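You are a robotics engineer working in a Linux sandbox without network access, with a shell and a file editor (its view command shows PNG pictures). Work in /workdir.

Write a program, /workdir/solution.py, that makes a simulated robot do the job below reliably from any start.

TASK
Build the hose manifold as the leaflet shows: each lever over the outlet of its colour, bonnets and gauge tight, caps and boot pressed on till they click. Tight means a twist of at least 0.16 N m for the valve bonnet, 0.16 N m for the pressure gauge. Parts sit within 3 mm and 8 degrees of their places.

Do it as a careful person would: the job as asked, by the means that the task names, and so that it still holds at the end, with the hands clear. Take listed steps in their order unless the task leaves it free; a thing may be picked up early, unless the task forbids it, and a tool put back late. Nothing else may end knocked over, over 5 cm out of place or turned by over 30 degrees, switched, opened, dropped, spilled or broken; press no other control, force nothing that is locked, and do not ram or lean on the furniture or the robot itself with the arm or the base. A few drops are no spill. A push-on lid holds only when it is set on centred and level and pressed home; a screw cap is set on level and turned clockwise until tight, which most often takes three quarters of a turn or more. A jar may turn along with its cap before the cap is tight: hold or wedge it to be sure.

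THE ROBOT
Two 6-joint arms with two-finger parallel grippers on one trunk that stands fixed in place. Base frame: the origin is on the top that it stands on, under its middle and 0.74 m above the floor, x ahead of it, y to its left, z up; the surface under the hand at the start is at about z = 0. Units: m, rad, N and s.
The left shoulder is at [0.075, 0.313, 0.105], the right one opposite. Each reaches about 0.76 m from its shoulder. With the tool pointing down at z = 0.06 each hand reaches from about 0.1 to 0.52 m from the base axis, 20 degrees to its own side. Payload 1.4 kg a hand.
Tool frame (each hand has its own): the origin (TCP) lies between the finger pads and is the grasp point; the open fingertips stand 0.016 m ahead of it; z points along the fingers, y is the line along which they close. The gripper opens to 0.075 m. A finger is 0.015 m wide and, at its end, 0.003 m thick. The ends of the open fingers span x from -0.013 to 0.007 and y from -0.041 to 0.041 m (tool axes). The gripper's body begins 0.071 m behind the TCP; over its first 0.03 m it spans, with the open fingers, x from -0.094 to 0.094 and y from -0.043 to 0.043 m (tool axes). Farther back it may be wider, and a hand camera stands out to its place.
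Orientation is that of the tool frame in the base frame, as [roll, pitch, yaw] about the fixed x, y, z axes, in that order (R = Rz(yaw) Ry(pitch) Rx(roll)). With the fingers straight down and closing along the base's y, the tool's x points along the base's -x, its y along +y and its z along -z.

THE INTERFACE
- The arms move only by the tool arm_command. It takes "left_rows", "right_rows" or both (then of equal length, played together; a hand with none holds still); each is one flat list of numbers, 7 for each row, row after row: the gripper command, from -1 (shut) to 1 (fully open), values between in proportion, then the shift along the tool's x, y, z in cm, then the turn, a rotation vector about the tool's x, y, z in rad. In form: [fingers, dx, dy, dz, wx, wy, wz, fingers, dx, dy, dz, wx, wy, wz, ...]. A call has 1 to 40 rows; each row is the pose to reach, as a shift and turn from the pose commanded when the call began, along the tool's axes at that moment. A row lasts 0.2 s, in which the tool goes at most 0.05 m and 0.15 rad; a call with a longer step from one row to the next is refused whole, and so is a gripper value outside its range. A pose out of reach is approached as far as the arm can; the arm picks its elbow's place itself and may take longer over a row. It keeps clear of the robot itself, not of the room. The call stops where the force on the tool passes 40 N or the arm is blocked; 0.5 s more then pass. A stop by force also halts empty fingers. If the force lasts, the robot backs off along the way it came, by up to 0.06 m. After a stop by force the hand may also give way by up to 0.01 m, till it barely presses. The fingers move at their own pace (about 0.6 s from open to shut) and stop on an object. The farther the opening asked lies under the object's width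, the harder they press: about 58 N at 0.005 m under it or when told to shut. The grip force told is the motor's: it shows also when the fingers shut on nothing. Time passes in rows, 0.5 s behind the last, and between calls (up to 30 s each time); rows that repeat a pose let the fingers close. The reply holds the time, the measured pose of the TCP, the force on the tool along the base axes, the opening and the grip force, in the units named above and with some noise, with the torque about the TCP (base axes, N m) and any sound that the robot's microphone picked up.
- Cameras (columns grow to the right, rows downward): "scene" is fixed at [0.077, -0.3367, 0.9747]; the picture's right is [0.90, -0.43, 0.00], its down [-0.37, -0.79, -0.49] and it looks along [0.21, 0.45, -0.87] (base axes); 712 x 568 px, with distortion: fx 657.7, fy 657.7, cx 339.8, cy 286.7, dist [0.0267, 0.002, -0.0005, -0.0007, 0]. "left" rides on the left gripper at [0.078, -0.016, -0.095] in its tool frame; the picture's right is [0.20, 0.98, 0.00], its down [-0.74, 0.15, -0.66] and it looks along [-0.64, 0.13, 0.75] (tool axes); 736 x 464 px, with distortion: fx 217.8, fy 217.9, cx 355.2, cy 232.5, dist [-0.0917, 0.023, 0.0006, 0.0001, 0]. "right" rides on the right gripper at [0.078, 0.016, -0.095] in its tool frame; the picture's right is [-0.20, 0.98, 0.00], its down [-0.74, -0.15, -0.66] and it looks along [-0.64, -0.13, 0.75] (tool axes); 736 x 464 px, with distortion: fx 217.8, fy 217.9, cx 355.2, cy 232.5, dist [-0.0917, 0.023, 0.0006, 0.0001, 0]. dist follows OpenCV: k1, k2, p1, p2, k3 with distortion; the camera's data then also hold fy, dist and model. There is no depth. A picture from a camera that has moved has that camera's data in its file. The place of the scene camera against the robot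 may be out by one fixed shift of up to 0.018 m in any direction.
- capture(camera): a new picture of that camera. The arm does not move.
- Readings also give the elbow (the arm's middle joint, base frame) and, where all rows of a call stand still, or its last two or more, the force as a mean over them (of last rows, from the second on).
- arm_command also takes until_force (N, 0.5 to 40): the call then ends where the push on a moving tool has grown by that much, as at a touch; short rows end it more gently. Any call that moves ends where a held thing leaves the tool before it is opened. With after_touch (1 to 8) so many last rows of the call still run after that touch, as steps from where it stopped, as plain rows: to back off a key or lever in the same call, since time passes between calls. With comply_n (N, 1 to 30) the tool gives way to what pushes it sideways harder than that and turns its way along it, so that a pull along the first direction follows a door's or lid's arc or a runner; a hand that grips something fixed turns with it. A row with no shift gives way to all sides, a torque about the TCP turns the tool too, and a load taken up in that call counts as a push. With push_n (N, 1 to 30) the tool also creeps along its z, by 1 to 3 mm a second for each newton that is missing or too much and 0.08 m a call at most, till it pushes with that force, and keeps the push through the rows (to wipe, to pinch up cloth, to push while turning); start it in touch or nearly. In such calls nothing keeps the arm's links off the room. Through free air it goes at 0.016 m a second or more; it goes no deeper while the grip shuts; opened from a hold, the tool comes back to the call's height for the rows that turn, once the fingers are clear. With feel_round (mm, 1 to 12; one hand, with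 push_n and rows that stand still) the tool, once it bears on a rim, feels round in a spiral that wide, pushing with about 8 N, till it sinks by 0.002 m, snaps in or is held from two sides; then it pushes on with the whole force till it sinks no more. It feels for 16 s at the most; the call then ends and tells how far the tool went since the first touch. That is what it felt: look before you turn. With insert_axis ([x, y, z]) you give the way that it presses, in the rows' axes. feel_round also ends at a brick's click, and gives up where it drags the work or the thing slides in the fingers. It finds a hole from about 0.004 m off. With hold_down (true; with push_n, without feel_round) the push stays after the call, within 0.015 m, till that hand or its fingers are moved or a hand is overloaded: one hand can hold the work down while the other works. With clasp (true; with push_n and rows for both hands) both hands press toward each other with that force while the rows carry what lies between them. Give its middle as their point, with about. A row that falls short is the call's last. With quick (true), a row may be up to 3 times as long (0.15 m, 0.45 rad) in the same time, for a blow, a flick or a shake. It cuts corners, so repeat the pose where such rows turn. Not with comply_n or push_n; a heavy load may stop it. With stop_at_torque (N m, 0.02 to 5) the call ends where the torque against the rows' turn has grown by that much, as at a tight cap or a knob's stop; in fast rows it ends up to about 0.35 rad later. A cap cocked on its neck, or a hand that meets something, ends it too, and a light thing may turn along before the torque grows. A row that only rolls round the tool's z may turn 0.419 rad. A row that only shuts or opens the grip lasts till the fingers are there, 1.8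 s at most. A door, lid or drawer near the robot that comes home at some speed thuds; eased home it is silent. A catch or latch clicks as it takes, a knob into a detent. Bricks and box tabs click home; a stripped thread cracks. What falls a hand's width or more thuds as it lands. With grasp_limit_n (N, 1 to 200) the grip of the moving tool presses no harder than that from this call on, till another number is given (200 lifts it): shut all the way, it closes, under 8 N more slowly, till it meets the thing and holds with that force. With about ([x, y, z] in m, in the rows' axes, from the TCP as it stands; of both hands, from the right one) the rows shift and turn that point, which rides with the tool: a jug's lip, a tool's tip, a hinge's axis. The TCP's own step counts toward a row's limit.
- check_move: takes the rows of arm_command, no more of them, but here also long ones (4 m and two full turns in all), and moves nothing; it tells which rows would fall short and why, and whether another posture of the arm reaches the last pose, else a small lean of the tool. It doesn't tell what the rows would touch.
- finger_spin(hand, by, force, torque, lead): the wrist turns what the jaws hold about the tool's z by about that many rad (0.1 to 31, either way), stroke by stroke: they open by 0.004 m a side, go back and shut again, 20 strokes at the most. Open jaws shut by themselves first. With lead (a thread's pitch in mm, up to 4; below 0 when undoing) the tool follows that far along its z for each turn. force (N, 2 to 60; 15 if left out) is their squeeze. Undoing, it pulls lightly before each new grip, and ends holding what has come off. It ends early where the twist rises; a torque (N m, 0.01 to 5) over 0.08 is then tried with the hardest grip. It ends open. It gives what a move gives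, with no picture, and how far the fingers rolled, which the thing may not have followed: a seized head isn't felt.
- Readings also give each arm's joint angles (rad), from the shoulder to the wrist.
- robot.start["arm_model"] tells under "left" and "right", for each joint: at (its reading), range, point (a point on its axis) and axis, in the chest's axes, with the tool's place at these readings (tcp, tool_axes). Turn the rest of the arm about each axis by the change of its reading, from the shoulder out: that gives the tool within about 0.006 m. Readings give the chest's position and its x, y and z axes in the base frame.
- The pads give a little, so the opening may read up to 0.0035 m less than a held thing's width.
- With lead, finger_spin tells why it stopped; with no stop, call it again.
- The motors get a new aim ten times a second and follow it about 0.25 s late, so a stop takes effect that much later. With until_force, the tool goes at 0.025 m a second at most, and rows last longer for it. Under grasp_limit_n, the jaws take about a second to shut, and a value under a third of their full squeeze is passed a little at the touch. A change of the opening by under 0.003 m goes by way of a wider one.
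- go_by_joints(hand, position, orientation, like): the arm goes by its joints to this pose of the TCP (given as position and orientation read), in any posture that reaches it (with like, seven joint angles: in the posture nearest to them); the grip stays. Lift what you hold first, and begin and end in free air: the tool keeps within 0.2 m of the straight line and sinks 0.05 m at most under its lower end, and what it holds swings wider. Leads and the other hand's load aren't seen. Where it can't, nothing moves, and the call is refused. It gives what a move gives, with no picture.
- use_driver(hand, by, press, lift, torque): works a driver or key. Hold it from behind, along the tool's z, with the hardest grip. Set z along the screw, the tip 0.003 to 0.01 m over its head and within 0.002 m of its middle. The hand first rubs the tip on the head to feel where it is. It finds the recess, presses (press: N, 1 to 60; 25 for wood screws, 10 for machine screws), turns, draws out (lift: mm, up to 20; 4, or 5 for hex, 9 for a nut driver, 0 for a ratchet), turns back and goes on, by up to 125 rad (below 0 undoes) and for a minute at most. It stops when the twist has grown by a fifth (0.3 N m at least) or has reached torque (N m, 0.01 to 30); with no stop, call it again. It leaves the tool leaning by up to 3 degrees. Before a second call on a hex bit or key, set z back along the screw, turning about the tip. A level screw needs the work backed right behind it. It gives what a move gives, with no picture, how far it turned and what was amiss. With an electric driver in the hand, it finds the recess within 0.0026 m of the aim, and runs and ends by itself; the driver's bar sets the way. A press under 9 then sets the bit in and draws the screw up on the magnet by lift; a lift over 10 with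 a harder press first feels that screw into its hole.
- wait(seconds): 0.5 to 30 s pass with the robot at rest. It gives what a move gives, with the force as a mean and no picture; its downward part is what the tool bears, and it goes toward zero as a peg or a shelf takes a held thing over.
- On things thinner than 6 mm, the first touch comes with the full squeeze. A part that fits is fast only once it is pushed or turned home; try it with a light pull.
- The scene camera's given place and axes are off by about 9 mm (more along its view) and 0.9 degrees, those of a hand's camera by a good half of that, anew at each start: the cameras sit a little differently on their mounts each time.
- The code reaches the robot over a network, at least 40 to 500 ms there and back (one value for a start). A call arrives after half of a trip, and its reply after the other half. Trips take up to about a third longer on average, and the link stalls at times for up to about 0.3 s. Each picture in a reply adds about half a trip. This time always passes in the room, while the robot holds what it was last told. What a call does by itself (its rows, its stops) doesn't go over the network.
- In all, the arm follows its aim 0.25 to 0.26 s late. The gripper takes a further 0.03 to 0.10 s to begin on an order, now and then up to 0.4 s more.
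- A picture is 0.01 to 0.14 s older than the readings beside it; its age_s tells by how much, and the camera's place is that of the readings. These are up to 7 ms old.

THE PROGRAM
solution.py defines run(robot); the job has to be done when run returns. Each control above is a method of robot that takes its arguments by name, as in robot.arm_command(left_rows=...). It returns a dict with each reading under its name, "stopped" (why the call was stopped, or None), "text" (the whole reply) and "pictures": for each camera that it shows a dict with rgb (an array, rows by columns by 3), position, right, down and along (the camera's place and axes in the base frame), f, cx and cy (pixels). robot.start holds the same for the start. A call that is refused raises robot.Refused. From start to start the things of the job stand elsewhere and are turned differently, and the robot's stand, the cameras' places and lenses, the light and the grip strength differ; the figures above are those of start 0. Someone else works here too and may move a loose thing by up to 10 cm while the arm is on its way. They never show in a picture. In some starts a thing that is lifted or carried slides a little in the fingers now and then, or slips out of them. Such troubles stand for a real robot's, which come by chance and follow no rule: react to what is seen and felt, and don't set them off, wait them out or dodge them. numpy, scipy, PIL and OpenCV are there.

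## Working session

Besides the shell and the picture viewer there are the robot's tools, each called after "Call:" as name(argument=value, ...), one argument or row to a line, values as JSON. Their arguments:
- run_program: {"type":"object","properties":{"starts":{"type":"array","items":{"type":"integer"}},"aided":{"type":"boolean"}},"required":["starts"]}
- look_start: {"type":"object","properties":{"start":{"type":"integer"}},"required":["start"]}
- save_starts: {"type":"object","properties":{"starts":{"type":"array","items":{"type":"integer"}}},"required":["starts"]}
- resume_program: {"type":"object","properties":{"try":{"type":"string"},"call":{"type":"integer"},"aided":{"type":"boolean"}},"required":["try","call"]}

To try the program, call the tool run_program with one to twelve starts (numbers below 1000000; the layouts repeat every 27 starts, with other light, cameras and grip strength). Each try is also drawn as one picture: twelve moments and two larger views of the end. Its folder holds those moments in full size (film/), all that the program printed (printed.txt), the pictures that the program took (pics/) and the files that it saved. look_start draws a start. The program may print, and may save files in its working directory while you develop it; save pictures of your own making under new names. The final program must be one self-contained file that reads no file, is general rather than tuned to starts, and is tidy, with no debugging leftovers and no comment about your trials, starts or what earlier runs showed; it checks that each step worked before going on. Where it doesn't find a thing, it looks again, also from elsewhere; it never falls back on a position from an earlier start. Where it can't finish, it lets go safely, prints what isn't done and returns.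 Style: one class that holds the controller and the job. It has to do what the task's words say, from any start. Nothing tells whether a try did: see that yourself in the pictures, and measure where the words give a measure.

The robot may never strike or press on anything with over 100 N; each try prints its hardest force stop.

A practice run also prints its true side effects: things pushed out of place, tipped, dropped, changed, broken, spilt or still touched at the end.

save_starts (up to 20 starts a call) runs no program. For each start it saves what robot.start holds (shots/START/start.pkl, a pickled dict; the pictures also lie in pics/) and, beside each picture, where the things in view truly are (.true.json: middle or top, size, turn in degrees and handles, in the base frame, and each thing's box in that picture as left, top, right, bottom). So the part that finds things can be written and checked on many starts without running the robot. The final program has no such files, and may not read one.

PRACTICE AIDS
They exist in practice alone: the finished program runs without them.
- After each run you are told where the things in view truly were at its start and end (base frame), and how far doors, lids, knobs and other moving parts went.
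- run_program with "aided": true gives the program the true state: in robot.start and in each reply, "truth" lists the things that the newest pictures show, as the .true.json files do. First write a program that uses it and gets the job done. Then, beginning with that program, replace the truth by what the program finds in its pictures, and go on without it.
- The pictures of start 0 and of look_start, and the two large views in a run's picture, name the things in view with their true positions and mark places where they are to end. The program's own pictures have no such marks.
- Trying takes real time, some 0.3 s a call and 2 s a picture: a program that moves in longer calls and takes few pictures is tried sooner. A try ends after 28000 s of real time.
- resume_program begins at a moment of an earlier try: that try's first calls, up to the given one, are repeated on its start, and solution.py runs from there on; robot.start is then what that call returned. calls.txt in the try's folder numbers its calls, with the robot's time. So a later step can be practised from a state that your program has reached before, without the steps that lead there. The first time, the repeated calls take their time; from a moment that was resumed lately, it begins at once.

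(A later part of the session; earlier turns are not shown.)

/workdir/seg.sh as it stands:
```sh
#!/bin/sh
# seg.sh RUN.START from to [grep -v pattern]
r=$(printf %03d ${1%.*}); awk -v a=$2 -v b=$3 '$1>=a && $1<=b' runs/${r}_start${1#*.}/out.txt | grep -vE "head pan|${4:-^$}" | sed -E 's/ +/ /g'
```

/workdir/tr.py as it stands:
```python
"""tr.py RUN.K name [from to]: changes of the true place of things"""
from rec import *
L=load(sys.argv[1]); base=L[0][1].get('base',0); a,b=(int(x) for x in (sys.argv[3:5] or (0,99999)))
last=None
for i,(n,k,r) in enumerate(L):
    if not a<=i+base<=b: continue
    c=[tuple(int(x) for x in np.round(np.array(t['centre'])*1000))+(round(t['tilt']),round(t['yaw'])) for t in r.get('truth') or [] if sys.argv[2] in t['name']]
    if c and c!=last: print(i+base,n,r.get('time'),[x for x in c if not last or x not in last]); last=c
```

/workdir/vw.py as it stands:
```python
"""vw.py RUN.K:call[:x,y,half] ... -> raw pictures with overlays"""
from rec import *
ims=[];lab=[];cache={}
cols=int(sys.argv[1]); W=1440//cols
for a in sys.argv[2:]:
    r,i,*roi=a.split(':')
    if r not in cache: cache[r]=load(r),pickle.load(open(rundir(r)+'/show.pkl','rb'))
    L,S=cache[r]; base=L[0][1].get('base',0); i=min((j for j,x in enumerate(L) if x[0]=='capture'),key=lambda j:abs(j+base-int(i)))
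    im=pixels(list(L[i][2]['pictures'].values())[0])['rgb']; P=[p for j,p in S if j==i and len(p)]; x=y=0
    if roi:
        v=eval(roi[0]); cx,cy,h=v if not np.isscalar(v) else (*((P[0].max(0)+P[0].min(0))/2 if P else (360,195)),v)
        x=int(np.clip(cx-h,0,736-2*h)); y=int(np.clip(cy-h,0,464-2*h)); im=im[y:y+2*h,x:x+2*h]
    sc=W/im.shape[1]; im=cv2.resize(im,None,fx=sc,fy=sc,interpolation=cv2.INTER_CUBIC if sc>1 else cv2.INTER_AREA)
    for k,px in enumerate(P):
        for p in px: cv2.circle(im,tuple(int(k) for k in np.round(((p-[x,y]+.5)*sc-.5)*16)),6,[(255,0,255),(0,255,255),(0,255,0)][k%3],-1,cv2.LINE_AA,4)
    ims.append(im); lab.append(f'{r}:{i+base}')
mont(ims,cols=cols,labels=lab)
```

```bash
cd /workdir; ./seg.sh 43.115 590 830 "steer|touch |held |station " | cut -c1-170 | head -150
```

```text
592 CHECK bonnet 1.03 [0.6 0.2 0.8] heading 0.0 fast 1.03 1.02 0.48 0.48 0.33 0.19 0.12
592 TRUTH bonnet [0.437, 0.217, 0.073] -48 0 [0.062, 0.084]
592 == checkpoint bonnet_green
592 ===== bonnet yellow t=815 real=1159
592 drag bonnet left [713.3 657.4 10.7] [-79.0 -43.2 0.0] [759.7 415.7 -500.0]
596 look1 [1.6 -2.4 0.0] 0.92
603 on top [2.1 1.8 24.5]
603 TRUTH bonnet [0.702, 0.66, 0.011] 159 0 [0.0, 0.022]
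604 >> stopped in row 16 (left hand): the force on the tool passed its limit at 40 N (the readings are from after the stop); the commanded pose is now the measured one
604 dragged to [-38.6 -22.0 -21.1] [-4.8, -3.3, -1.0]
606 drag bonnet left [714.9 654.9 10.7] [-79.1 -42.9 0.0] [761.3 412.8 -500.0]
610 look1 [-4.4 -2.3 0.0] 0.95
617 on top [2.4 1.8 24.8]
617 TRUTH bonnet [0.698, 0.657, 0.011] 158 0 [0.0, 0.022]
618 dragged to [-85.3 -47.0 -26.1] [10.8, 5.1, 3.1]
620 drag bonnet left [710.5 652.6 10.7] [-79.1 -42.9 0.0] [761.3 412.9 -500.0]
622 look1 [-1.2 -0.5 0.0] 0.94
629 on top [2.5 1.5 25.9]
629 TRUTH bonnet [0.695, 0.655, 0.011] 157 0 [0.0, 0.022]
630 dragged to [-86.1 -46.5 -26.9] [10.3, 4.8, 3.7]
632 drag bonnet left [709.2 652.1 10.7] [-79.1 -42.9 0.0] [761.2 413.0 -500.0]
634 look1 [-2.1 -1.0 0.0] 0.94
641 on top [2.9 2.0 25.5]
641 TRUTH bonnet [0.693, 0.654, 0.011] 157 0 [0.0, 0.022]
642 dragged to [-86.1 -47.6 -27.0] [10.4, 5.0, 3.2]
644 drag bonnet left [707.2 651.1 10.7] [-79.1 -42.9 0.0] [761.2 413.1 -500.0]
646 look1 [-1.1 -1.1 0.0] 0.93
651 on top [2.4 0.5 25.7]
651 TRUTH bonnet [0.692, 0.653, 0.011] 156 0 [0.0, 0.022]
652 dragged to [-85.7 -47.0 -27.0] [10.1, 5.2, 4.3]
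654 drag bonnet left [706.1 650.0 10.7] [-79.1 -42.9 0.0] [761.4 412.6 -500.0]
656 look1 [-4.8 -2.9 0.0] 0.95
663 on top [2.4 2.2 25.9]
663 TRUTH bonnet [0.687, 0.65, 0.011] 155 0 [0.0, 0.022]
664 dragged to [-86.2 -47.7 -27.3] [10.0, 4.9, 2.6]
666 drag bonnet left [701.4 647.1 10.7] [-79.1 -42.8 0.0] [729.0 394.7 -559.2]
668 look1 [-2.3 -3.1 0.0] 0.95
672 on top [1.6 2.1 25.3]
672 TRUTH bonnet [0.685, 0.649, 0.011] 155 0 [0.0, 0.022]
673 dragged to [-86.2 -46.4 -26.6] [10.0, 4.5, 3.2]
675 drag bonnet left [699.1 644.1 10.7] [-79.2 -42.7 0.0] [729.9 393.1 -559.2]
677 look1 [-1.0 -0.1 0.0] 0.93
684 on top [3.1 0.8 24.9]
684 TRUTH bonnet [0.684, 0.649, 0.011] 154 0 [0.0, 0.022]
685 >> stopped in row 15 (left hand): the force on the tool passed its limit at 40 N (the readings are from after the stop); the commanded pose is now the measured one
685 dragged to [-35.9 -21.0 -21.5] [-1.1, -0.4, -0.1]
687 drag bonnet left [698.1 643.9 10.7] [-79.2 -42.7 0.0] [729.8 393.4 -559.2]
691 look1 [-1.3 0.8 0.0] 0.96
697 on top [3.8 -0.3 25.1]
697 TRUTH bonnet [0.684, 0.649, 0.011] 154 0 [0.0, 0.022]
698 dragged to [-86.0 -46.6 -26.6] [10.2, 5.7, 3.3]
700 drag bonnet left [696.8 644.7 10.7] [-79.1 -42.9 0.0] [729.0 394.7 -559.2]
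702 look1 [-1.5 -1.7 0.0] 0.96
707 on top [1.4 3.3 25.0]
707 TRUTH bonnet [0.683, 0.647, 0.011] 154 0 [0.0, 0.022]
708 dragged to [-86.2 -47.0 -26.4] [10.1, 5.1, 3.1]
710 drag bonnet left [695.3 643.0 10.7] [-79.2 -42.8 0.0] [729.5 394.0 -559.2]
712 look1 [0.2 -1.5 0.0] 0.96
718 on top [2.8 2.5 24.7]
718 TRUTH bonnet [0.682, 0.647, 0.011] 153 0 [0.0, 0.022]
719 dragged to [-86.3 -47.1 -26.3] [10.9, 5.1, 3.7]
721 drag bonnet left [695.5 641.5 10.7] [-79.3 -42.6 0.0] [730.2 392.5 -559.2]
723 look1 [-0.8 0.9 0.0] 0.92
729 on top [2.6 0.2 24.6]
729 TRUTH bonnet [0.682, 0.647, 0.011] 153 0 [0.0, 0.022]
730 dragged to [-86.3 -46.3 -26.0] [9.6, 4.9, 3.3]
732 drag bonnet left [694.7 642.4 10.7] [-79.2 -42.7 0.0] [729.6 393.7 -559.2]
734 look1 [-0.9 -0.5 0.0] 0.92
740 on top [5.0 1.3 24.8]
740 TRUTH bonnet [0.681, 0.646, 0.011] 153 0 [0.0, 0.022]
741 >> stopped in row 15 (left hand): the force on the tool passed its limit at 40 N (the readings are from after the stop); the commanded pose is now the measured one
741 dragged to [-37.6 -22.4 -23.0] [-3.2, -0.8, 1.8]
743 drag bonnet left [693.8 641.9 10.7] [-79.2 -42.7 0.0] [693.5 374.2 -615.7]
747 look1 [-0.4 2.1 0.0] 0.91
753 on top [3.7 3.2 24.4]
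753 TRUTH bonnet [0.681, 0.646, 0.011] 153 0 [0.0, 0.022]
754 >> stopped in row 16 (left hand): the force on the tool passed its limit at 40 N (the readings are from after the stop); the commanded pose is now the measured one
754 dragged to [-38.3 -23.2 -21.8] [-6.1, -4.2, 1.0]
756 TROUBLE the bonnet could not be picked up
763 CHECK bonnet 0.37 [-0.2 -0.1 -5.9] heading 0.0 0.37 0.30 0.29 0.15 0.07 0.07 0.10
763 TRUTH bonnet [0.437, 0.217, 0.073] -48 0 [0.062, 0.084]
765 CHECK bonnet 0.28 [-0.1 -0.2 -5.7] heading 0.0 0.28 0.25 0.24 0.19 0.12 0.12 0.08
765 TRUTH bonnet [0.437, 0.217, 0.073] -48 0 [0.062, 0.084]
767 CHECK bonnet 0.36 [-0.2 0.3 -5.6] heading 0.0 0.36 0.36 0.34 0.20 0.07 0.01 0.02
767 TRUTH bonnet [0.437, 0.217, 0.073] -48 0 [0.062, 0.084]
767 drag bonnet left [693.4 644.1 10.7] [-79.1 -43.0 0.0] [728.4 395.8 -559.2]
770 look1 [0.1 -2.7 0.0] 0.94
775 on top [1.4 3.3 24.6]
775 TRUTH bonnet [0.681, 0.646, 0.011] 153 0 [0.0, 0.022]
776 dragged to [-86.6 -47.1 -26.1] [10.1, 4.4, 3.9]
778 drag bonnet left [693.5 641.4 10.7] [-79.2 -42.7 0.0] [693.7 373.9 -615.7]
780 look1 [-0.3 0.8 0.0] 0.94
786 on top [5.0 0.2 24.4]
786 TRUTH bonnet [0.68, 0.646, 0.011] 153 0 [0.0, 0.022]
787 >> stopped in row 15 (left hand): the force on the tool passed its limit at 40 N (the readings are from after the stop); the commanded pose is now the measured one
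787 dragged to [-38.2 -22.4 -21.8] [-0.9, -0.6, -0.1]
789 drag bonnet left [693.2 642.1 10.7] [-79.2 -42.8 0.0] [693.2 374.7 -615.7]
793 look1 [-1.2 0.9 0.0] 0.95
801 on top [1.9 2.1 21.9]
801 TRUTH bonnet [0.682, 0.645, 0.011] 153 0 [0.0, 0.022]
802 >> stopped in row 29 (left hand): the arm was blocked (hand on something outside); the commanded pose is now the measured one
802 dragged to [-76.0 -40.4 -0.4] [-0.4, -0.1, 1.2]
804 pick bonnet left [616.1 602.7 10.7] yaw 0 tilt 43 skew 0 room 13 relay
808 look1 [3.3 0.5 0.0] 0.79
811 look2 [-4.7 -4.6 0.0] 0.74 depth z -1.0
814 width 0.0513 [8.7 0.1 6.3]
816 put down bonnet [140.0 620.0 0.0] 0 [0.0 0.0 1000.0]
823 TRUTH bonnet [0.131, 0.62, 0.012] -155 1 [0.0, 0.024]
825 pick bonnet left [140.1 621.6 10.7] yaw 0 tilt 10 skew 0 room 64 direct
827 look1 [1.3 -0.8 -0.0] 0.78
829 look2 [0.0 -0.5 -0.0] 0.80 depth z -0.2
```

```bash
cd /workdir; for d in runs/03[5-9]_* runs/04[0-3]_*; do [ -f $d/out.txt ] && grep -E " drag |dragged to|on top" $d/out.txt | sed -E 's/ +/ /g' | awk -v d=${d#runs/} '/ drag /{l=$0} /on top/{t=$0} /dragged to/{sub(/^[0-9]+ /,"",t); s=$0; sub(/^[0-9]+ /,"",s); print d, l, "|", t, "|", s}' ; done | grep -v "043_start115.*bonnet" | sed -E 's/_start/./; s/\.[0-9]([] ,])/\1/g; s/dragged to//; s/ drag//; s/on top//' | cut -c1-150
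```

```text
035.34 95 ring left [567 752 13] [-67 -59 -0] 40 90 |  |  [502 691 16] [7, 5, 6]
035.34 199 bonnet left [712 658 10] [-78 -43 -0] 60 90 |  |  [627 607 0] [10, 4, 1]
035.34 210 bonnet left [693 641 10] [-79 -42 -0] 52 90 |  |  [609 595 1] [9, 4, 2]
035.34 222 bonnet left [694 642 10] [-79 -42 -0] 52 90 |  |  [609 594 1] [9, 4, 2]
035.34 234 bonnet left [693 642 10] [-79 -42 -0] 52 90 |  |  [609 594 1] [10, 5, 1]
035.34 246 bonnet left [694 642 10] [-79 -42 -0] 52 90 |  |  [609 593 1] [9, 4, 1]
035.34 258 bonnet left [694 642 10] [-79 -42 -0] 52 90 |  |  [609 593 1] [10, 4, 0]
035.34 276 bonnet left [694 642 10] [-79 -42 -0] 52 90 |  |  [616 601 20] [8, 4, 4]
035.49 155 bonnet left [663 656 10] [-77 -45 -0] 52 90 |  |  [587 610 21] [8, 4, 4]
036.60 134 ring left [624 644 13] [-76 -46 -0] 40 90 |  [2 1 21] |  [-81 -44 -8] [6, 5, 7]
036.61 88 ring left [569 755 13] [-67 -60 -0] 44 90 |  [6 3 20] |  [-71 -57 -7] [6, 5, 7]
036.61 152 bonnet left [716 661 10] [-78 -43 -0] 64 90 |  [2 2 23] |  [-78 -43 -0] [0, -0, 0]
036.76 126 bonnet left [664 656 10] [-77 -45 -0] 52 90 |  [1 1 22] |  [-75 -43 -0] [0, 1, 1]
036.77 399 yellow lever right [689 20 7] [-80 -40 -0] 52 90 |  [6 -0 23] |  [-77 -41 -3] [1, 0, -0]
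038.87 304 ring left [619 641 13] [-76 -46 -0] 40 90 |  [2 1 12] |  [-80 -41 -5] [6, 4, 7]
040.30 825 yellow lever left [604 -41 7] [-89 -12 -0] 40 90 |  [1 -1 17] |  [-80 -2 -3] [7, -1, 8]
040.41 234 ring left [572 614 13] [-76 -47 -0] 40 90 |  [1 2 12] |  [-76 -40 -2] [6, 3, 7]
040.42 211 ring left [540 621 13] [-44 22 -0] 40 90 |  [2 1 12] |  [-38 12 -3] [6, 3, 8]
040.42 709 green lever left [616 49 7] [-73 -52 -0] 40 90 |  [3 -0 16] |  [-65 -38 -3] [7, -1, 7]
041.41 915 yellow lever left [94 25 11] [-24 2 0] [51 -403 -913] |  [-5 1 21] |  [-22 29 -18] [2, -1, 0]
043.114 277 ring left [619 640 13] [-76 -46 0] [549 334 -766] |  [3 5 12] |  [-80 -40 -5] [6, 5, 8]
043.115 391 ring left [571 752 13] [-67 -59 0] [520 460 -719] |  [1 1 13] |  [-69 -54 -4] [5, 5, 7]
043.115 1081 collar left [650 -23 4] [-42 -25 0] [788 -432 -438] |  [3 -1 10] |  [-36 -11 -1] [0, -0, 0]
043.115 1093 collar left [614 -38 4] [-76 46 0] [548 -335 -766] |  [2 -2 10] |  [-75 47 -4] [6, -3, 7]
043.115 1139 collar left [634 -100 4] [-73 51 0] [609 -425 -669] |  [4 -3 11] |  [-71 48 -0] [-0, 0, -0]
043.128 172 ring left [577 606 13] [-77 -45 0] [553 327 -766] |  [-2 1 2] |  [-76 -39 -4] [9, 5, 4]
043.128 191 ring left [639 592 13] [-87 20 0] [573 289 -766] |  [1 -1 16] |  [-87 8 -7] [6, 2, 8]
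043.130 463 bonnet left [663 656 10] [-77 -45 0] [678 400 -615] |  [0 3 25] |  [-75 -43 -2] [0, 0, 0]
043.131 964 yellow lever right [687 22 7] [-80 -41 0] [700 360 -615] |  [2 4 18] |  [-78 -40 -2] [1, -0, 0]
043.131 977 yellow lever left [607 -17 7] [-77 45 0] [556 -322 -766] |  [3 -0 13] |  [-77 45 -4] [5, -4, 8]
043.134 887 blue lever left [582 -58 7] [-49 -4 0] [530 -363 -766] |  [1 -2 16] |  [-42 5 -4] [7, -2, 8]
043.134 955 blue lever right [566 -25 7] [-33 -83 0] [565 306 -766] |  [0 0 10] |  [-37 -72 -3] [3, 5, 9]
043.134 1165 yellow lever left [563 -198 11] [-21 12 0] [589 -583 -559] |  [3 -3 21] |  [-19 13 -0] [-2, 2, 1]
043.134 1231 yellow lever left [545 -185 11] [21 -12 0] [586 -586 -559] |  [2 -1 22] |  [16 -13 -1] [-0, 0, 1]
043.134 1245 yellow lever left [559 -200 11] [-22 11 0] [586 -586 -559] |  [1 -3 23] |  [-21 15 -7] [7, -5, 7]
043.134 1258 yellow lever left [538 -184 11] [21 -12 0] [582 -590 -559] |  [1 -3 22] |  [16 -13 -1] [-0, -0, 2]
043.134 1269 yellow lever left [558 -197 11] [-22 11 0] [586 -585 -559] |  [0 -3 22] |  [-22 15 -6] [8, -5, 7]
```

```bash
cd /workdir; ./seg.sh 43.134 890 975 "steer|touch |held |station " | cut -c1-150; echo; ./seg.sh 43.114 1165 1230 "steer|touch |held |station " | cut -c1-150; echo;  ./seg.sh 43.120 290 375 "steer|touch |held |station " | cut -c1-150
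```

```text
897 on top [1.9 -2.1 16.7]
897 TRUTH lever [0.61, -0.042, 0.008] -28 0 [0.0, 0.016]
898 dragged to [-42.9 5.4 -4.9] [7.9, -2.5, 8.6]
900 pick blue lever right [535.8 -57.6 7.5] yaw 36 tilt 37 skew 0 room 16 relay
904 look1 [7.7 4.5 0.0] 0.62
907 look2 failed
909 look1 [5.3 2.6 0.0] 0.51
912 look2 failed
912 look2 [0.2 0.2 0.0] 0.51 depth z -4.0
921 TOUCH right 18.0 r 0.59 [-20.9 -19.3 -6.5]
930 TOUCH right 18.6 r 0.59 [-2.4 -2.6 -6.1]
931 width 0 [13.3 0.0 4.7]
932 TROUBLE the fingers did not get hold of the blue lever
938 CHECK blue lever 0.23 [0.1 0.3 -3.2] heading -2.7 0.23 0.19 0.13 0.06
938 TRUTH lever [0.592, -0.008, 0.008] -23 0 [0.0, 0.016]
940 CHECK blue lever 0.18 [-0.0 -0.1 0.3] heading 0.8 0.18 0.17 0.13 0.11
940 TRUTH lever [0.592, -0.008, 0.008] -23 0 [0.0, 0.016]
942 CHECK blue lever 0.19 [0.0 -0.0 -1.5] heading -1.5 0.19 0.12 0.07 -0.01
942 TRUTH lever [0.592, -0.008, 0.008] -23 0 [0.0, 0.016]
949 flats 0.0066
949 TRUTH plug [0.433, 0.112, 0.068] -90 0 [0.016, 0.12]
950 pick blue lever right [551.8 -52.2 7.5] yaw 41 tilt 28 skew 0 room 9 relay
953 not seen
955 gone
955 drag blue lever right [566.7 -25.2 7.5] [-33.1 -83.7 0.0] [565.1 306.2 -766.0]
957 look1 [-8.3 -8.5 -0.0] 0.83
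965 on top [0.8 0.2 10.6]
965 TRUTH lever [0.324, -0.104, 0.008] -172 0 [0.0, 0.016]
966 dragged to [-37.8 -72.8 -3.2] [3.3, 5.1, 9.0]
968 pick blue lever right [521.7 -107.0 7.5] yaw 44 tilt 16 skew 0 room 14 relay
970 not seen
972 look1 [2.7 4.3 0.0] 0.67
975 look2 [-8.1 -9.9 0.0] 0.46 depth z -11.0

1168 peck cap 120 8 (-1, 0.8) [-1.3 0.4 0.5] lag [51.8]
1177 peck cap 120 9 (-1, -0.8) [-1.8 -0.2 -1.5] lag [46.2]
1178 >> heard: snap
1179 >> heard: pop
1179 pull 3.3 [-3.6, 0.4, -5.1]
1184 peck cap 120 10 (3, 0) [9.2 -1.0 -11.6] lag [32.1]
1186 pull 11.6 [9.1, -0.7, 3.1]
1195 peck cap 120 11 (-3, 0) [19.6 -1.6 -14.5] lag [21.2]
1195 TROUBLE the cap would not go on
1196 put down cap [140.0 -20.0 0.0] 0 [0.0 0.0 1000.0]
1202 TRUTH cap [0.15, -0.013, 0.007] -84 2 [0.0, 0.014]
1207 CHECK cap 0.41 [-0.0 0.7 8.7] heading 0.0 0.39 0.41
1207 TRUTH cap [0.15, -0.014, 0.007] -84 0 [0.0, 0.013]
1209 CHECK cap 0.47 [-0.5 0.6 6.0] heading 0.0 0.29 0.47
1209 TRUTH cap [0.15, -0.014, 0.007] -84 0 [0.0, 0.013]
1211 CHECK cap 0.22 [-0.3 -0.5 1.6] heading 0.0 0.22 0.16
1211 TRUTH cap [0.15, -0.014, 0.007] -84 0 [0.0, 0.013]
1211 pick cap left [136.6 -14.6 5.1] yaw 0 tilt 22 skew 0 room 31 direct
1213 look1 [-1.8 0.4 -0.0] 0.86
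1215 look2 [1.2 1.1 0.0] 0.86 depth z -1.5
1220 TOUCH left 0.0 r 0.33 [0.1 1.0 -0.2]
1221 width 0.0177 [4.9 0.0 2.0]

297 peck ring 90 5 (-2, 0) [-2.1 -0.1 0.4] lag [38.7]
306 peck ring 90 6 (0.5, 0.8) [-1.1 -0.4 0.7] lag [36.6]
315 peck ring 90 7 (0.5, -0.8) [-0.8 -0.8 0.9] lag [43.3]
324 peck ring 90 8 (-1, 0.8) [-0.9 -0.2 1.2] lag [45.8]
328 peck ring 90 9 (-1, -0.8) [-0.5 -1.1 1.5] lag [42.9]
337 peck ring 90 10 (3, 0) [-0.5 -0.4 1.6] lag [46.1]
346 peck ring 90 11 (-3, 0) [-1.2 0.3 1.9] lag [48.3]
346 TROUBLE the ring would not go on
347 put down ring [140.0 620.0 0.0] 0 [0.0 0.0 1000.0]
353 TRUTH ring [0.141, 0.621, 0.008] -4 3 [0.0, 0.016]
358 CHECK ring 0.44 [0.3 -0.8 3.7] heading 0.0 0.28 0.44 0.32 0.24 0.07 0.07 -0.02
358 TRUTH ring [0.349, 0.188, 0.071] 97 0 [0.064, 0.078]
360 CHECK ring 0.38 [-0.2 0.1 3.0] heading 0.0 0.37 0.38 0.33 0.18 0.04 0.00 -0.04
360 TRUTH ring [0.349, 0.188, 0.071] 97 0 [0.064, 0.078]
362 CHECK ring 0.43 [-0.4 -0.9 -9.6] heading 0.0 0.43 0.41 0.37 0.27 0.13 0.04 0.05
362 TRUTH ring [0.349, 0.188, 0.071] 97 0 [0.064, 0.078]
362 pick ring left [139.2 616.7 13.7] yaw 0 tilt 10 skew 0 room 55 direct
364 look1 [0.2 4.4 -0.0] 0.75
366 look2 failed
368 not seen
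370 not seen
370 gone
370 pick ring left [89.1 563.9 13.7] yaw 0 tilt 10 skew 0 room 56 direct
372 look1 [-0.2 0.5 -0.0] 0.75
374 look2 [0.9 -0.7 0.0] 0.64 depth z 2.6
```

```bash
cd /workdir; export OMP_NUM_THREADS=1 OPENBLAS_NUM_THREADS=1; python3 tr.py 43.134 "blue" 885 985; python3 vw.py 3 43.134:904 43.134:907 43.134:909 43.134:912 43.134:957 43.134:975;  ./seg.sh 43.134 975 1010 "steer|touch " | cut -c1-150
```

```text
975 look2 [-8.1 -9.9 0.0] 0.46 depth z -11.0
981 TOUCH right -9.6 r 0.51 [1.5 3.9 0.8]
988 TOUCH right -9.6 r 0.51 [0.2 -0.5 0.6]
989 width 0.0194 [-50.1 0.4 15.5]
991 held 0.49 [-50.1 -0.8 15.4] axis [2.7 10.6]
991 put down blue lever [240.0 20.0 0.0] 15 [0.0 0.0 1000.0]
994 held 0.49 [-50.2 -1.1 15.2] axis [17.6 10.1]
998 TRUTH lever [0.235, 0.037, 0.009] -133 2 [0.0, 0.018]
1000 pick blue lever left [194.1 57.6 7.5] yaw 19 tilt 10 skew 0 room 34 direct
1003 look1 [3.0 -5.7 0.0] 0.66
1005 look2 [-0.2 -0.6 -0.0] 0.62 depth z -2.0
```

View /workdir/v/a.png

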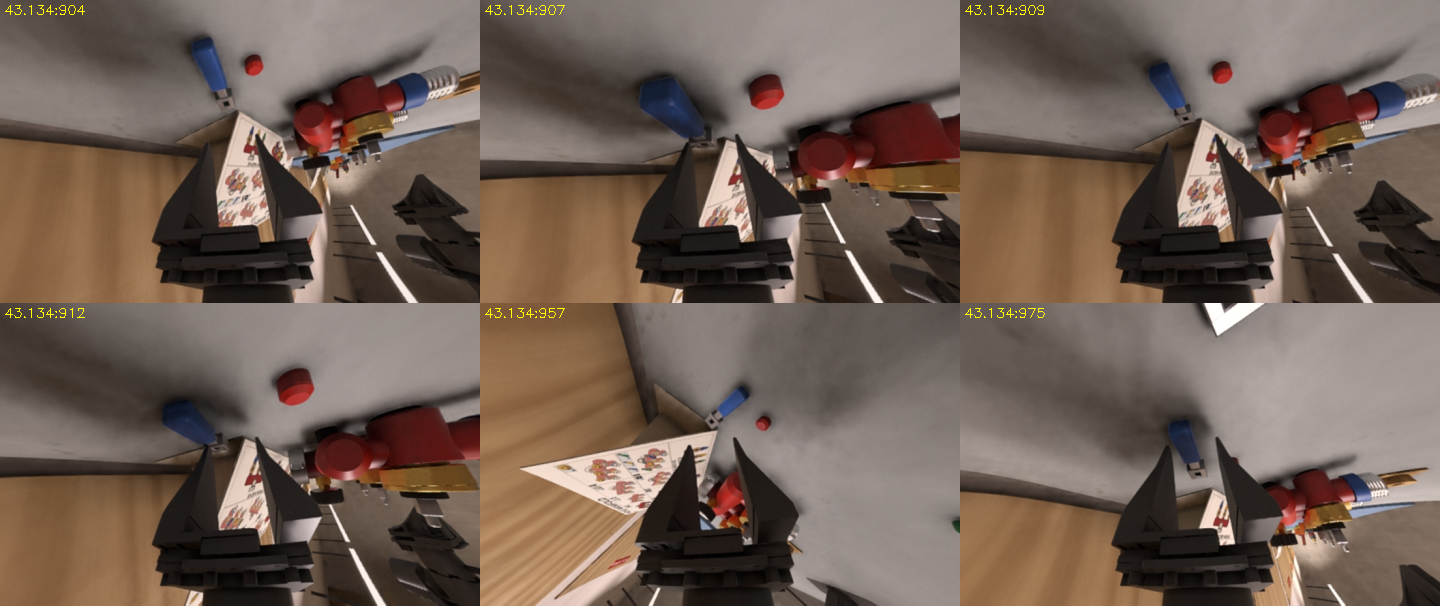

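```bash
cd /workdir; cat runs/04[03]_*/out.txt | grep TOUCH | awk '{print $3, $4, $6}' | python3 -c "
import sys,numpy as np
R=[l.split() for l in sys.stdin]
for a in ('left','right'):
    h=np.array([float(r[1]) for r in R if r[0]==a]); print(a,len(h),np.percentile(h,[1,5,25,50,75,95,99]).round(1), sorted([(r[1],r[2]) for r in R if r[0]==a and abs(float(r[1]))>3.5]))
"; grep -c "look2 failed" runs/04[03]_*/out.txt | tr '\n' ' '; grep -B1 -A3 "look2 failed" runs/04[03]_*/out.txt | grep -E "look2 failed" | wc -l; for f in runs/04[03]_*/out.txt; do awk -v f=$f '/ pick /{p=$0;n=0} /look2 failed/{n++; if(n==2) print f,p}' $f; done; cat tr.py
```

```text
left 305 [-0.8 -0.2  0.1  0.4  0.9  2.2  2.8] []
right 88 [-9.6 -0.3  0.2  0.9  2.3 10.1 18.5] [('-9.6', '0.51'), ('-9.6', '0.51'), ('10.3', '0.32'), ('16.5', '0.32'), ('18.0', '0.59'), ('18.5', '0.32'), ('18.6', '0.59'), ('3.6', '0.49'), ('3.6', '0.52'), ('3.8', '0.50'), ('6.1', '0.51'), ('6.1', '0.51'), ('6.2', '0.56'), ('7.0', '0.52'), ('9.6', '0.32')]
runs/040_start27/out.txt:1 runs/040_start29/out.txt:0 runs/040_start30/out.txt:2 runs/040_start31/out.txt:0 runs/040_start36/out.txt:0 runs/040_start38/out.txt:0 runs/040_start41/out.txt:10 runs/040_start42/out.txt:0 runs/040_start43/out.txt:0 runs/040_start45/out.txt:0 runs/040_start46/out.txt:2 runs/040_start82/out.txt:1 runs/043_start113/out.txt:3 runs/043_start114/out.txt:0 runs/043_start115/out.txt:0 runs/043_start118/out.txt:0 runs/043_start120/out.txt:1 runs/043_start121/out.txt:2 runs/043_start128/out.txt:0 runs/043_start130/out.txt:3 runs/043_start131/out.txt:1 runs/043_start133/out.txt:0 runs/043_start134/out.txt:5 runs/043_start143/out.txt:1 32
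runs/040_start30/out.txt 228 pick ring left [405.9 365.8 13.7] yaw 75 tilt 10 skew 0 room 5 direct
runs/040_start41/out.txt 1014 pick yellow lever left [95.7 31.2 7.5] yaw -11 tilt 22 skew 0 room 8 relay
runs/040_start41/out.txt 1153 pick yellow lever left [99.0 29.6 7.5] yaw -19 tilt 10 skew 0 room 6 relay
runs/040_start41/out.txt 1193 pick yellow lever left [100.1 24.1 7.5] yaw -23 tilt 22 skew 0 room 9 relay
runs/040_start41/out.txt 1233 pick yellow lever right [102.7 23.9 7.5] yaw -8 tilt 7 skew 0 room 3 relay
runs/040_start41/out.txt 1286 pick yellow lever right [106.3 25.6 7.5] yaw -6 tilt 7 skew 0 room 7 relay
runs/043_start113/out.txt 546 pick gauge left [159.0 594.4 37.3] yaw 0 tilt 25 skew 0 room 66 direct
runs/043_start121/out.txt 298 pick plug left [151.5 291.6 23.8] yaw 15 tilt -5 skew 0 room 9 relay
runs/043_start130/out.txt 151 pick plug left [168.6 320.2 23.8] yaw 15 tilt 10 skew 0 room 9 direct
runs/043_start134/out.txt 208 pick ring left [502.1 376.4 13.7] yaw 75 tilt 10 skew 0 room 11 direct
runs/043_start134/out.txt 900 pick blue lever right [535.8 -57.6 7.5] yaw 36 tilt 37 skew 0 room 16 relay
"""tr.py RUN.K name [from to]: changes of the true place of things"""
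from rec import *
L=load(sys.argv[1]); base=L[0][1].get('base',0); a,b=(int(x) for x in (sys.argv[3:5] or (0,99999)))
last=None
for i,(n,k,r) in enumerate(L):
    if not a<=i+base<=b: continue
    c=[tuple(int(x) for x in np.round(np.array(t['centre'])*1000))+(round(t['tilt']),round(t['yaw'])) for t in r.get('truth') or [] if sys.argv[2] in t['name']]
    if c and c!=last: print(i+base,n,r.get('time'),[x for x in c if not last or x not in last]); last=c
```

```bash
cd /workdir; export OMP_NUM_THREADS=1 OPENBLAS_NUM_THREADS=1; python3 tr.py 43.134 lever 885 935; ./seg.sh 43.113 540 575 "steer|touch " | cut -c1-150; ./seg.sh 43.121 296 330 "steer|touch |check" | cut -c1-150; ./seg.sh 43.130 150 175 "steer|touch |check" | cut -c1-150;  ./seg.sh 43.134 206 235 "steer|touch |check" | cut -c1-150; grep TOUCH runs/04[03]_*/out.txt | grep -E "right (1[0-9]|[6-9])\." | cut -c1-80
```

```text
885 arm_command 1495.7 [(324, -104, 8, 0, -172), (433, -176, 8, 0, -92), (608, -40, 8, 0, -28)]
895 arm_command 1513.8 [(609, -40, 8, 0, -28)]
896 arm_command 1515.0 [(610, -41, 8, 0, -28)]
897 arm_command 1515.8 [(610, -42, 8, 0, -28)]
898 arm_command 1520.0 [(571, -36, 8, 0, -25)]
906 arm_command 1544.5 [(588, -26, 9, 5, -22)]
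908 arm_command 1548.2 [(587, -26, 8, 0, -22)]
911 arm_command 1552.3 [(611, -9, 8, 0, -19)]
914 arm_command 1555.0 [(614, -7, 8, 0, -19)]
920 arm_command 1561.4 [(616, -7, 8, 0, -19)]
921 arm_command 1562.2 [(618, -6, 8, 0, -19)]
922 arm_command 1563.2 [(607, -17, 8, 0, -18)]
923 arm_command 1564.2 [(605, -18, 8, 0, -18)]
925 arm_command 1566.2 [(608, -17, 8, 0, -18)]
926 arm_command 1567.2 [(607, -18, 8, 0, -18)]
928 arm_command 1569.3 [(606, -18, 8, 0, -18)]
929 arm_command 1570.5 [(610, -16, 8, 0, -18)]
931 arm_command 1572.8 [(593, -8, 8, 0, -23)]
932 arm_command 1574.2 [(592, -8, 8, 0, -23)]
541 held 0.78 [-10.8 2.1 17.1] axis [-10.4 -39.0]
546 pick gauge left [159.0 594.4 37.3] yaw 0 tilt 25 skew 0 room 66 direct
548 look1 [-1.2 3.9 0.0] 0.72
551 look2 failed
553 look1 [-0.3 0.3 0.0] 0.70
556 look2 failed
556 look2 [-0.0 -0.0 0.0] 0.70 depth z 2.2
559 width 0.0426 [10.1 -0.0 20.9]
561 held 0.66 [10.1 0.3 21.8] axis [6.6 -14.8]
563 held 0.63 [9.7 0.2 21.6] axis [0.1 -1.8]
563 station 0.84 [-3.3 -0.0 0.0]
565 held 0.65 [9.7 0.5 21.6] axis [15.8 -18.7]
565 station 0.89 [-0.5 -1.0 0.0]
573 peck gauge 79 0 (0, 0) [-1.4 0.7 -2.1] lag [30.6]
574 twisted [0.9 1.2 0.3] [-10.0, 0.9, -3.2]
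298 pick plug left [151.5 291.6 23.8] yaw 15 tilt -5 skew 0 room 9 relay
300 not seen
302 look1 [-0.5 1.6 0.0] 0.86
305 look2 failed
307 not seen
309 look1 [-0.1 1.7 -0.0] 0.84
312 look2 failed
312 look2 [-0.0 0.0 0.0] 0.84 depth z -0.3
315 width 0.0133 [-13.9 -1.2 61.1]
317 held 0.80 [-13.0 -0.7 61.4] axis [16.2 4.3]
317 put down plug [140.0 600.0 0.0] 0 [0.0 0.0 1000.0]
319 held 0.76 [-12.7 -0.3 61.6] axis [-6.7 -16.4]
323 TRUTH plug [0.139, 0.592, 0.052] 156 1 [0.0, 0.105]
325 pick plug left [138.4 593.3 23.8] yaw 0 tilt 10 skew 0 room 51 direct
327 look1 [0.5 2.9 0.0] 0.84
329 look2 [0.7 0.1 0.0] 0.83 depth z 0.5
151 pick plug left [168.6 320.2 23.8] yaw 15 tilt 10 skew 0 room 9 direct
153 look1 [0.4 0.9 0.0] 0.85
155 look2 failed
157 look1 [0.3 0.6 -0.0] 0.89
159 look2 failed
159 look2 [-0.0 -0.1 0.0] 0.89 depth z 0.4
162 width 0.0132 [2.5 -1.3 61.8]
164 held 0.78 [2.5 -0.3 61.3] axis [2.4 -16.5]
166 held 0.79 [2.6 -0.1 61.3] axis [-123.4 16.3]
166 station 0.78 [-1.6 -1.1 0.0]
175 held 0.71 [2.7 -0.0 61.4] axis [-87.9 17.8]
175 station 0.79 [-0.3 -0.3 0.0]
208 station 0.63 [1.8 0.8 0.0]
208 CHECK ring 1.08 [-0.6 -0.1 6.0] heading 0.0 1.05 1.08 0.56 0.56 0.24 0.02 -0.01
208 TRUTH ring [0.433, 0.111, 0.076] 20 4 [0.067, 0.085]
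208 ===== ring yellow t=341 real=644
208 pick ring left [502.1 376.4 13.7] yaw 75 tilt 10 skew 0 room 11 direct
210 look1 [-1.1 -2.1 -0.0] 0.72
212 look2 failed
214 look1 [0.1 -1.7 0.0] 0.76
216 look2 failed
216 look2 [0.0 0.0 0.0] 0.76 depth z 3.1
223 TOUCH left 1.2 r 0.45 [0.3 -0.5 0.5]
224 width 0.0307 [2.0 0.0 0.8]
226 held 0.64 [1.1 -0.0 0.0] axis [-14.1 -8.5]
228 held 0.70 [3.3 -0.7 1.6] axis [-13.7 -4.3]
228 station 0.79 [0.8 -2.0 0.0]
232 held 0.70 [3.2 -0.7 1.5] axis [-36.1 1.1]
232 station 0.74 [-1.9 1.7 -0.0]
runs/040_start41/out.txt:1257    TOUCH right 9.6 r 0.32 [1.6 -5.9 -1.9]
runs/040_start41/out.txt:1266    TOUCH right 16.5 r 0.32 [1.0 -2.1 -3.2]
runs/040_start41/out.txt:1312    TOUCH right 10.3 r 0.32 [1.6 -4.7 -1.6]
runs/040_start41/out.txt:1319    TOUCH right 18.5 r 0.32 [2.1 -3.1 -2.9]
runs/040_start46/out.txt:1237    TOUCH right 7.0 r 0.52 [-8.6 0.3 -1.3]
runs/043_start115/out.txt:1168    TOUCH right 6.2 r 0.56 [0.5 -2.7 -0.9]
runs/043_start128/out.txt:958    TOUCH right 6.1 r 0.51 [-5.2 -1.9 -1.5]
runs/043_start128/out.txt:964    TOUCH right 6.1 r 0.51 [0.3 1.1 -1.3]
runs/043_start134/out.txt:921    TOUCH right 18.0 r 0.59 [-20.9 -19.3 -6.5]
runs/043_start134/out.txt:930    TOUCH right 18.6 r 0.59 [-2.4 -2.6 -6.1]
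```

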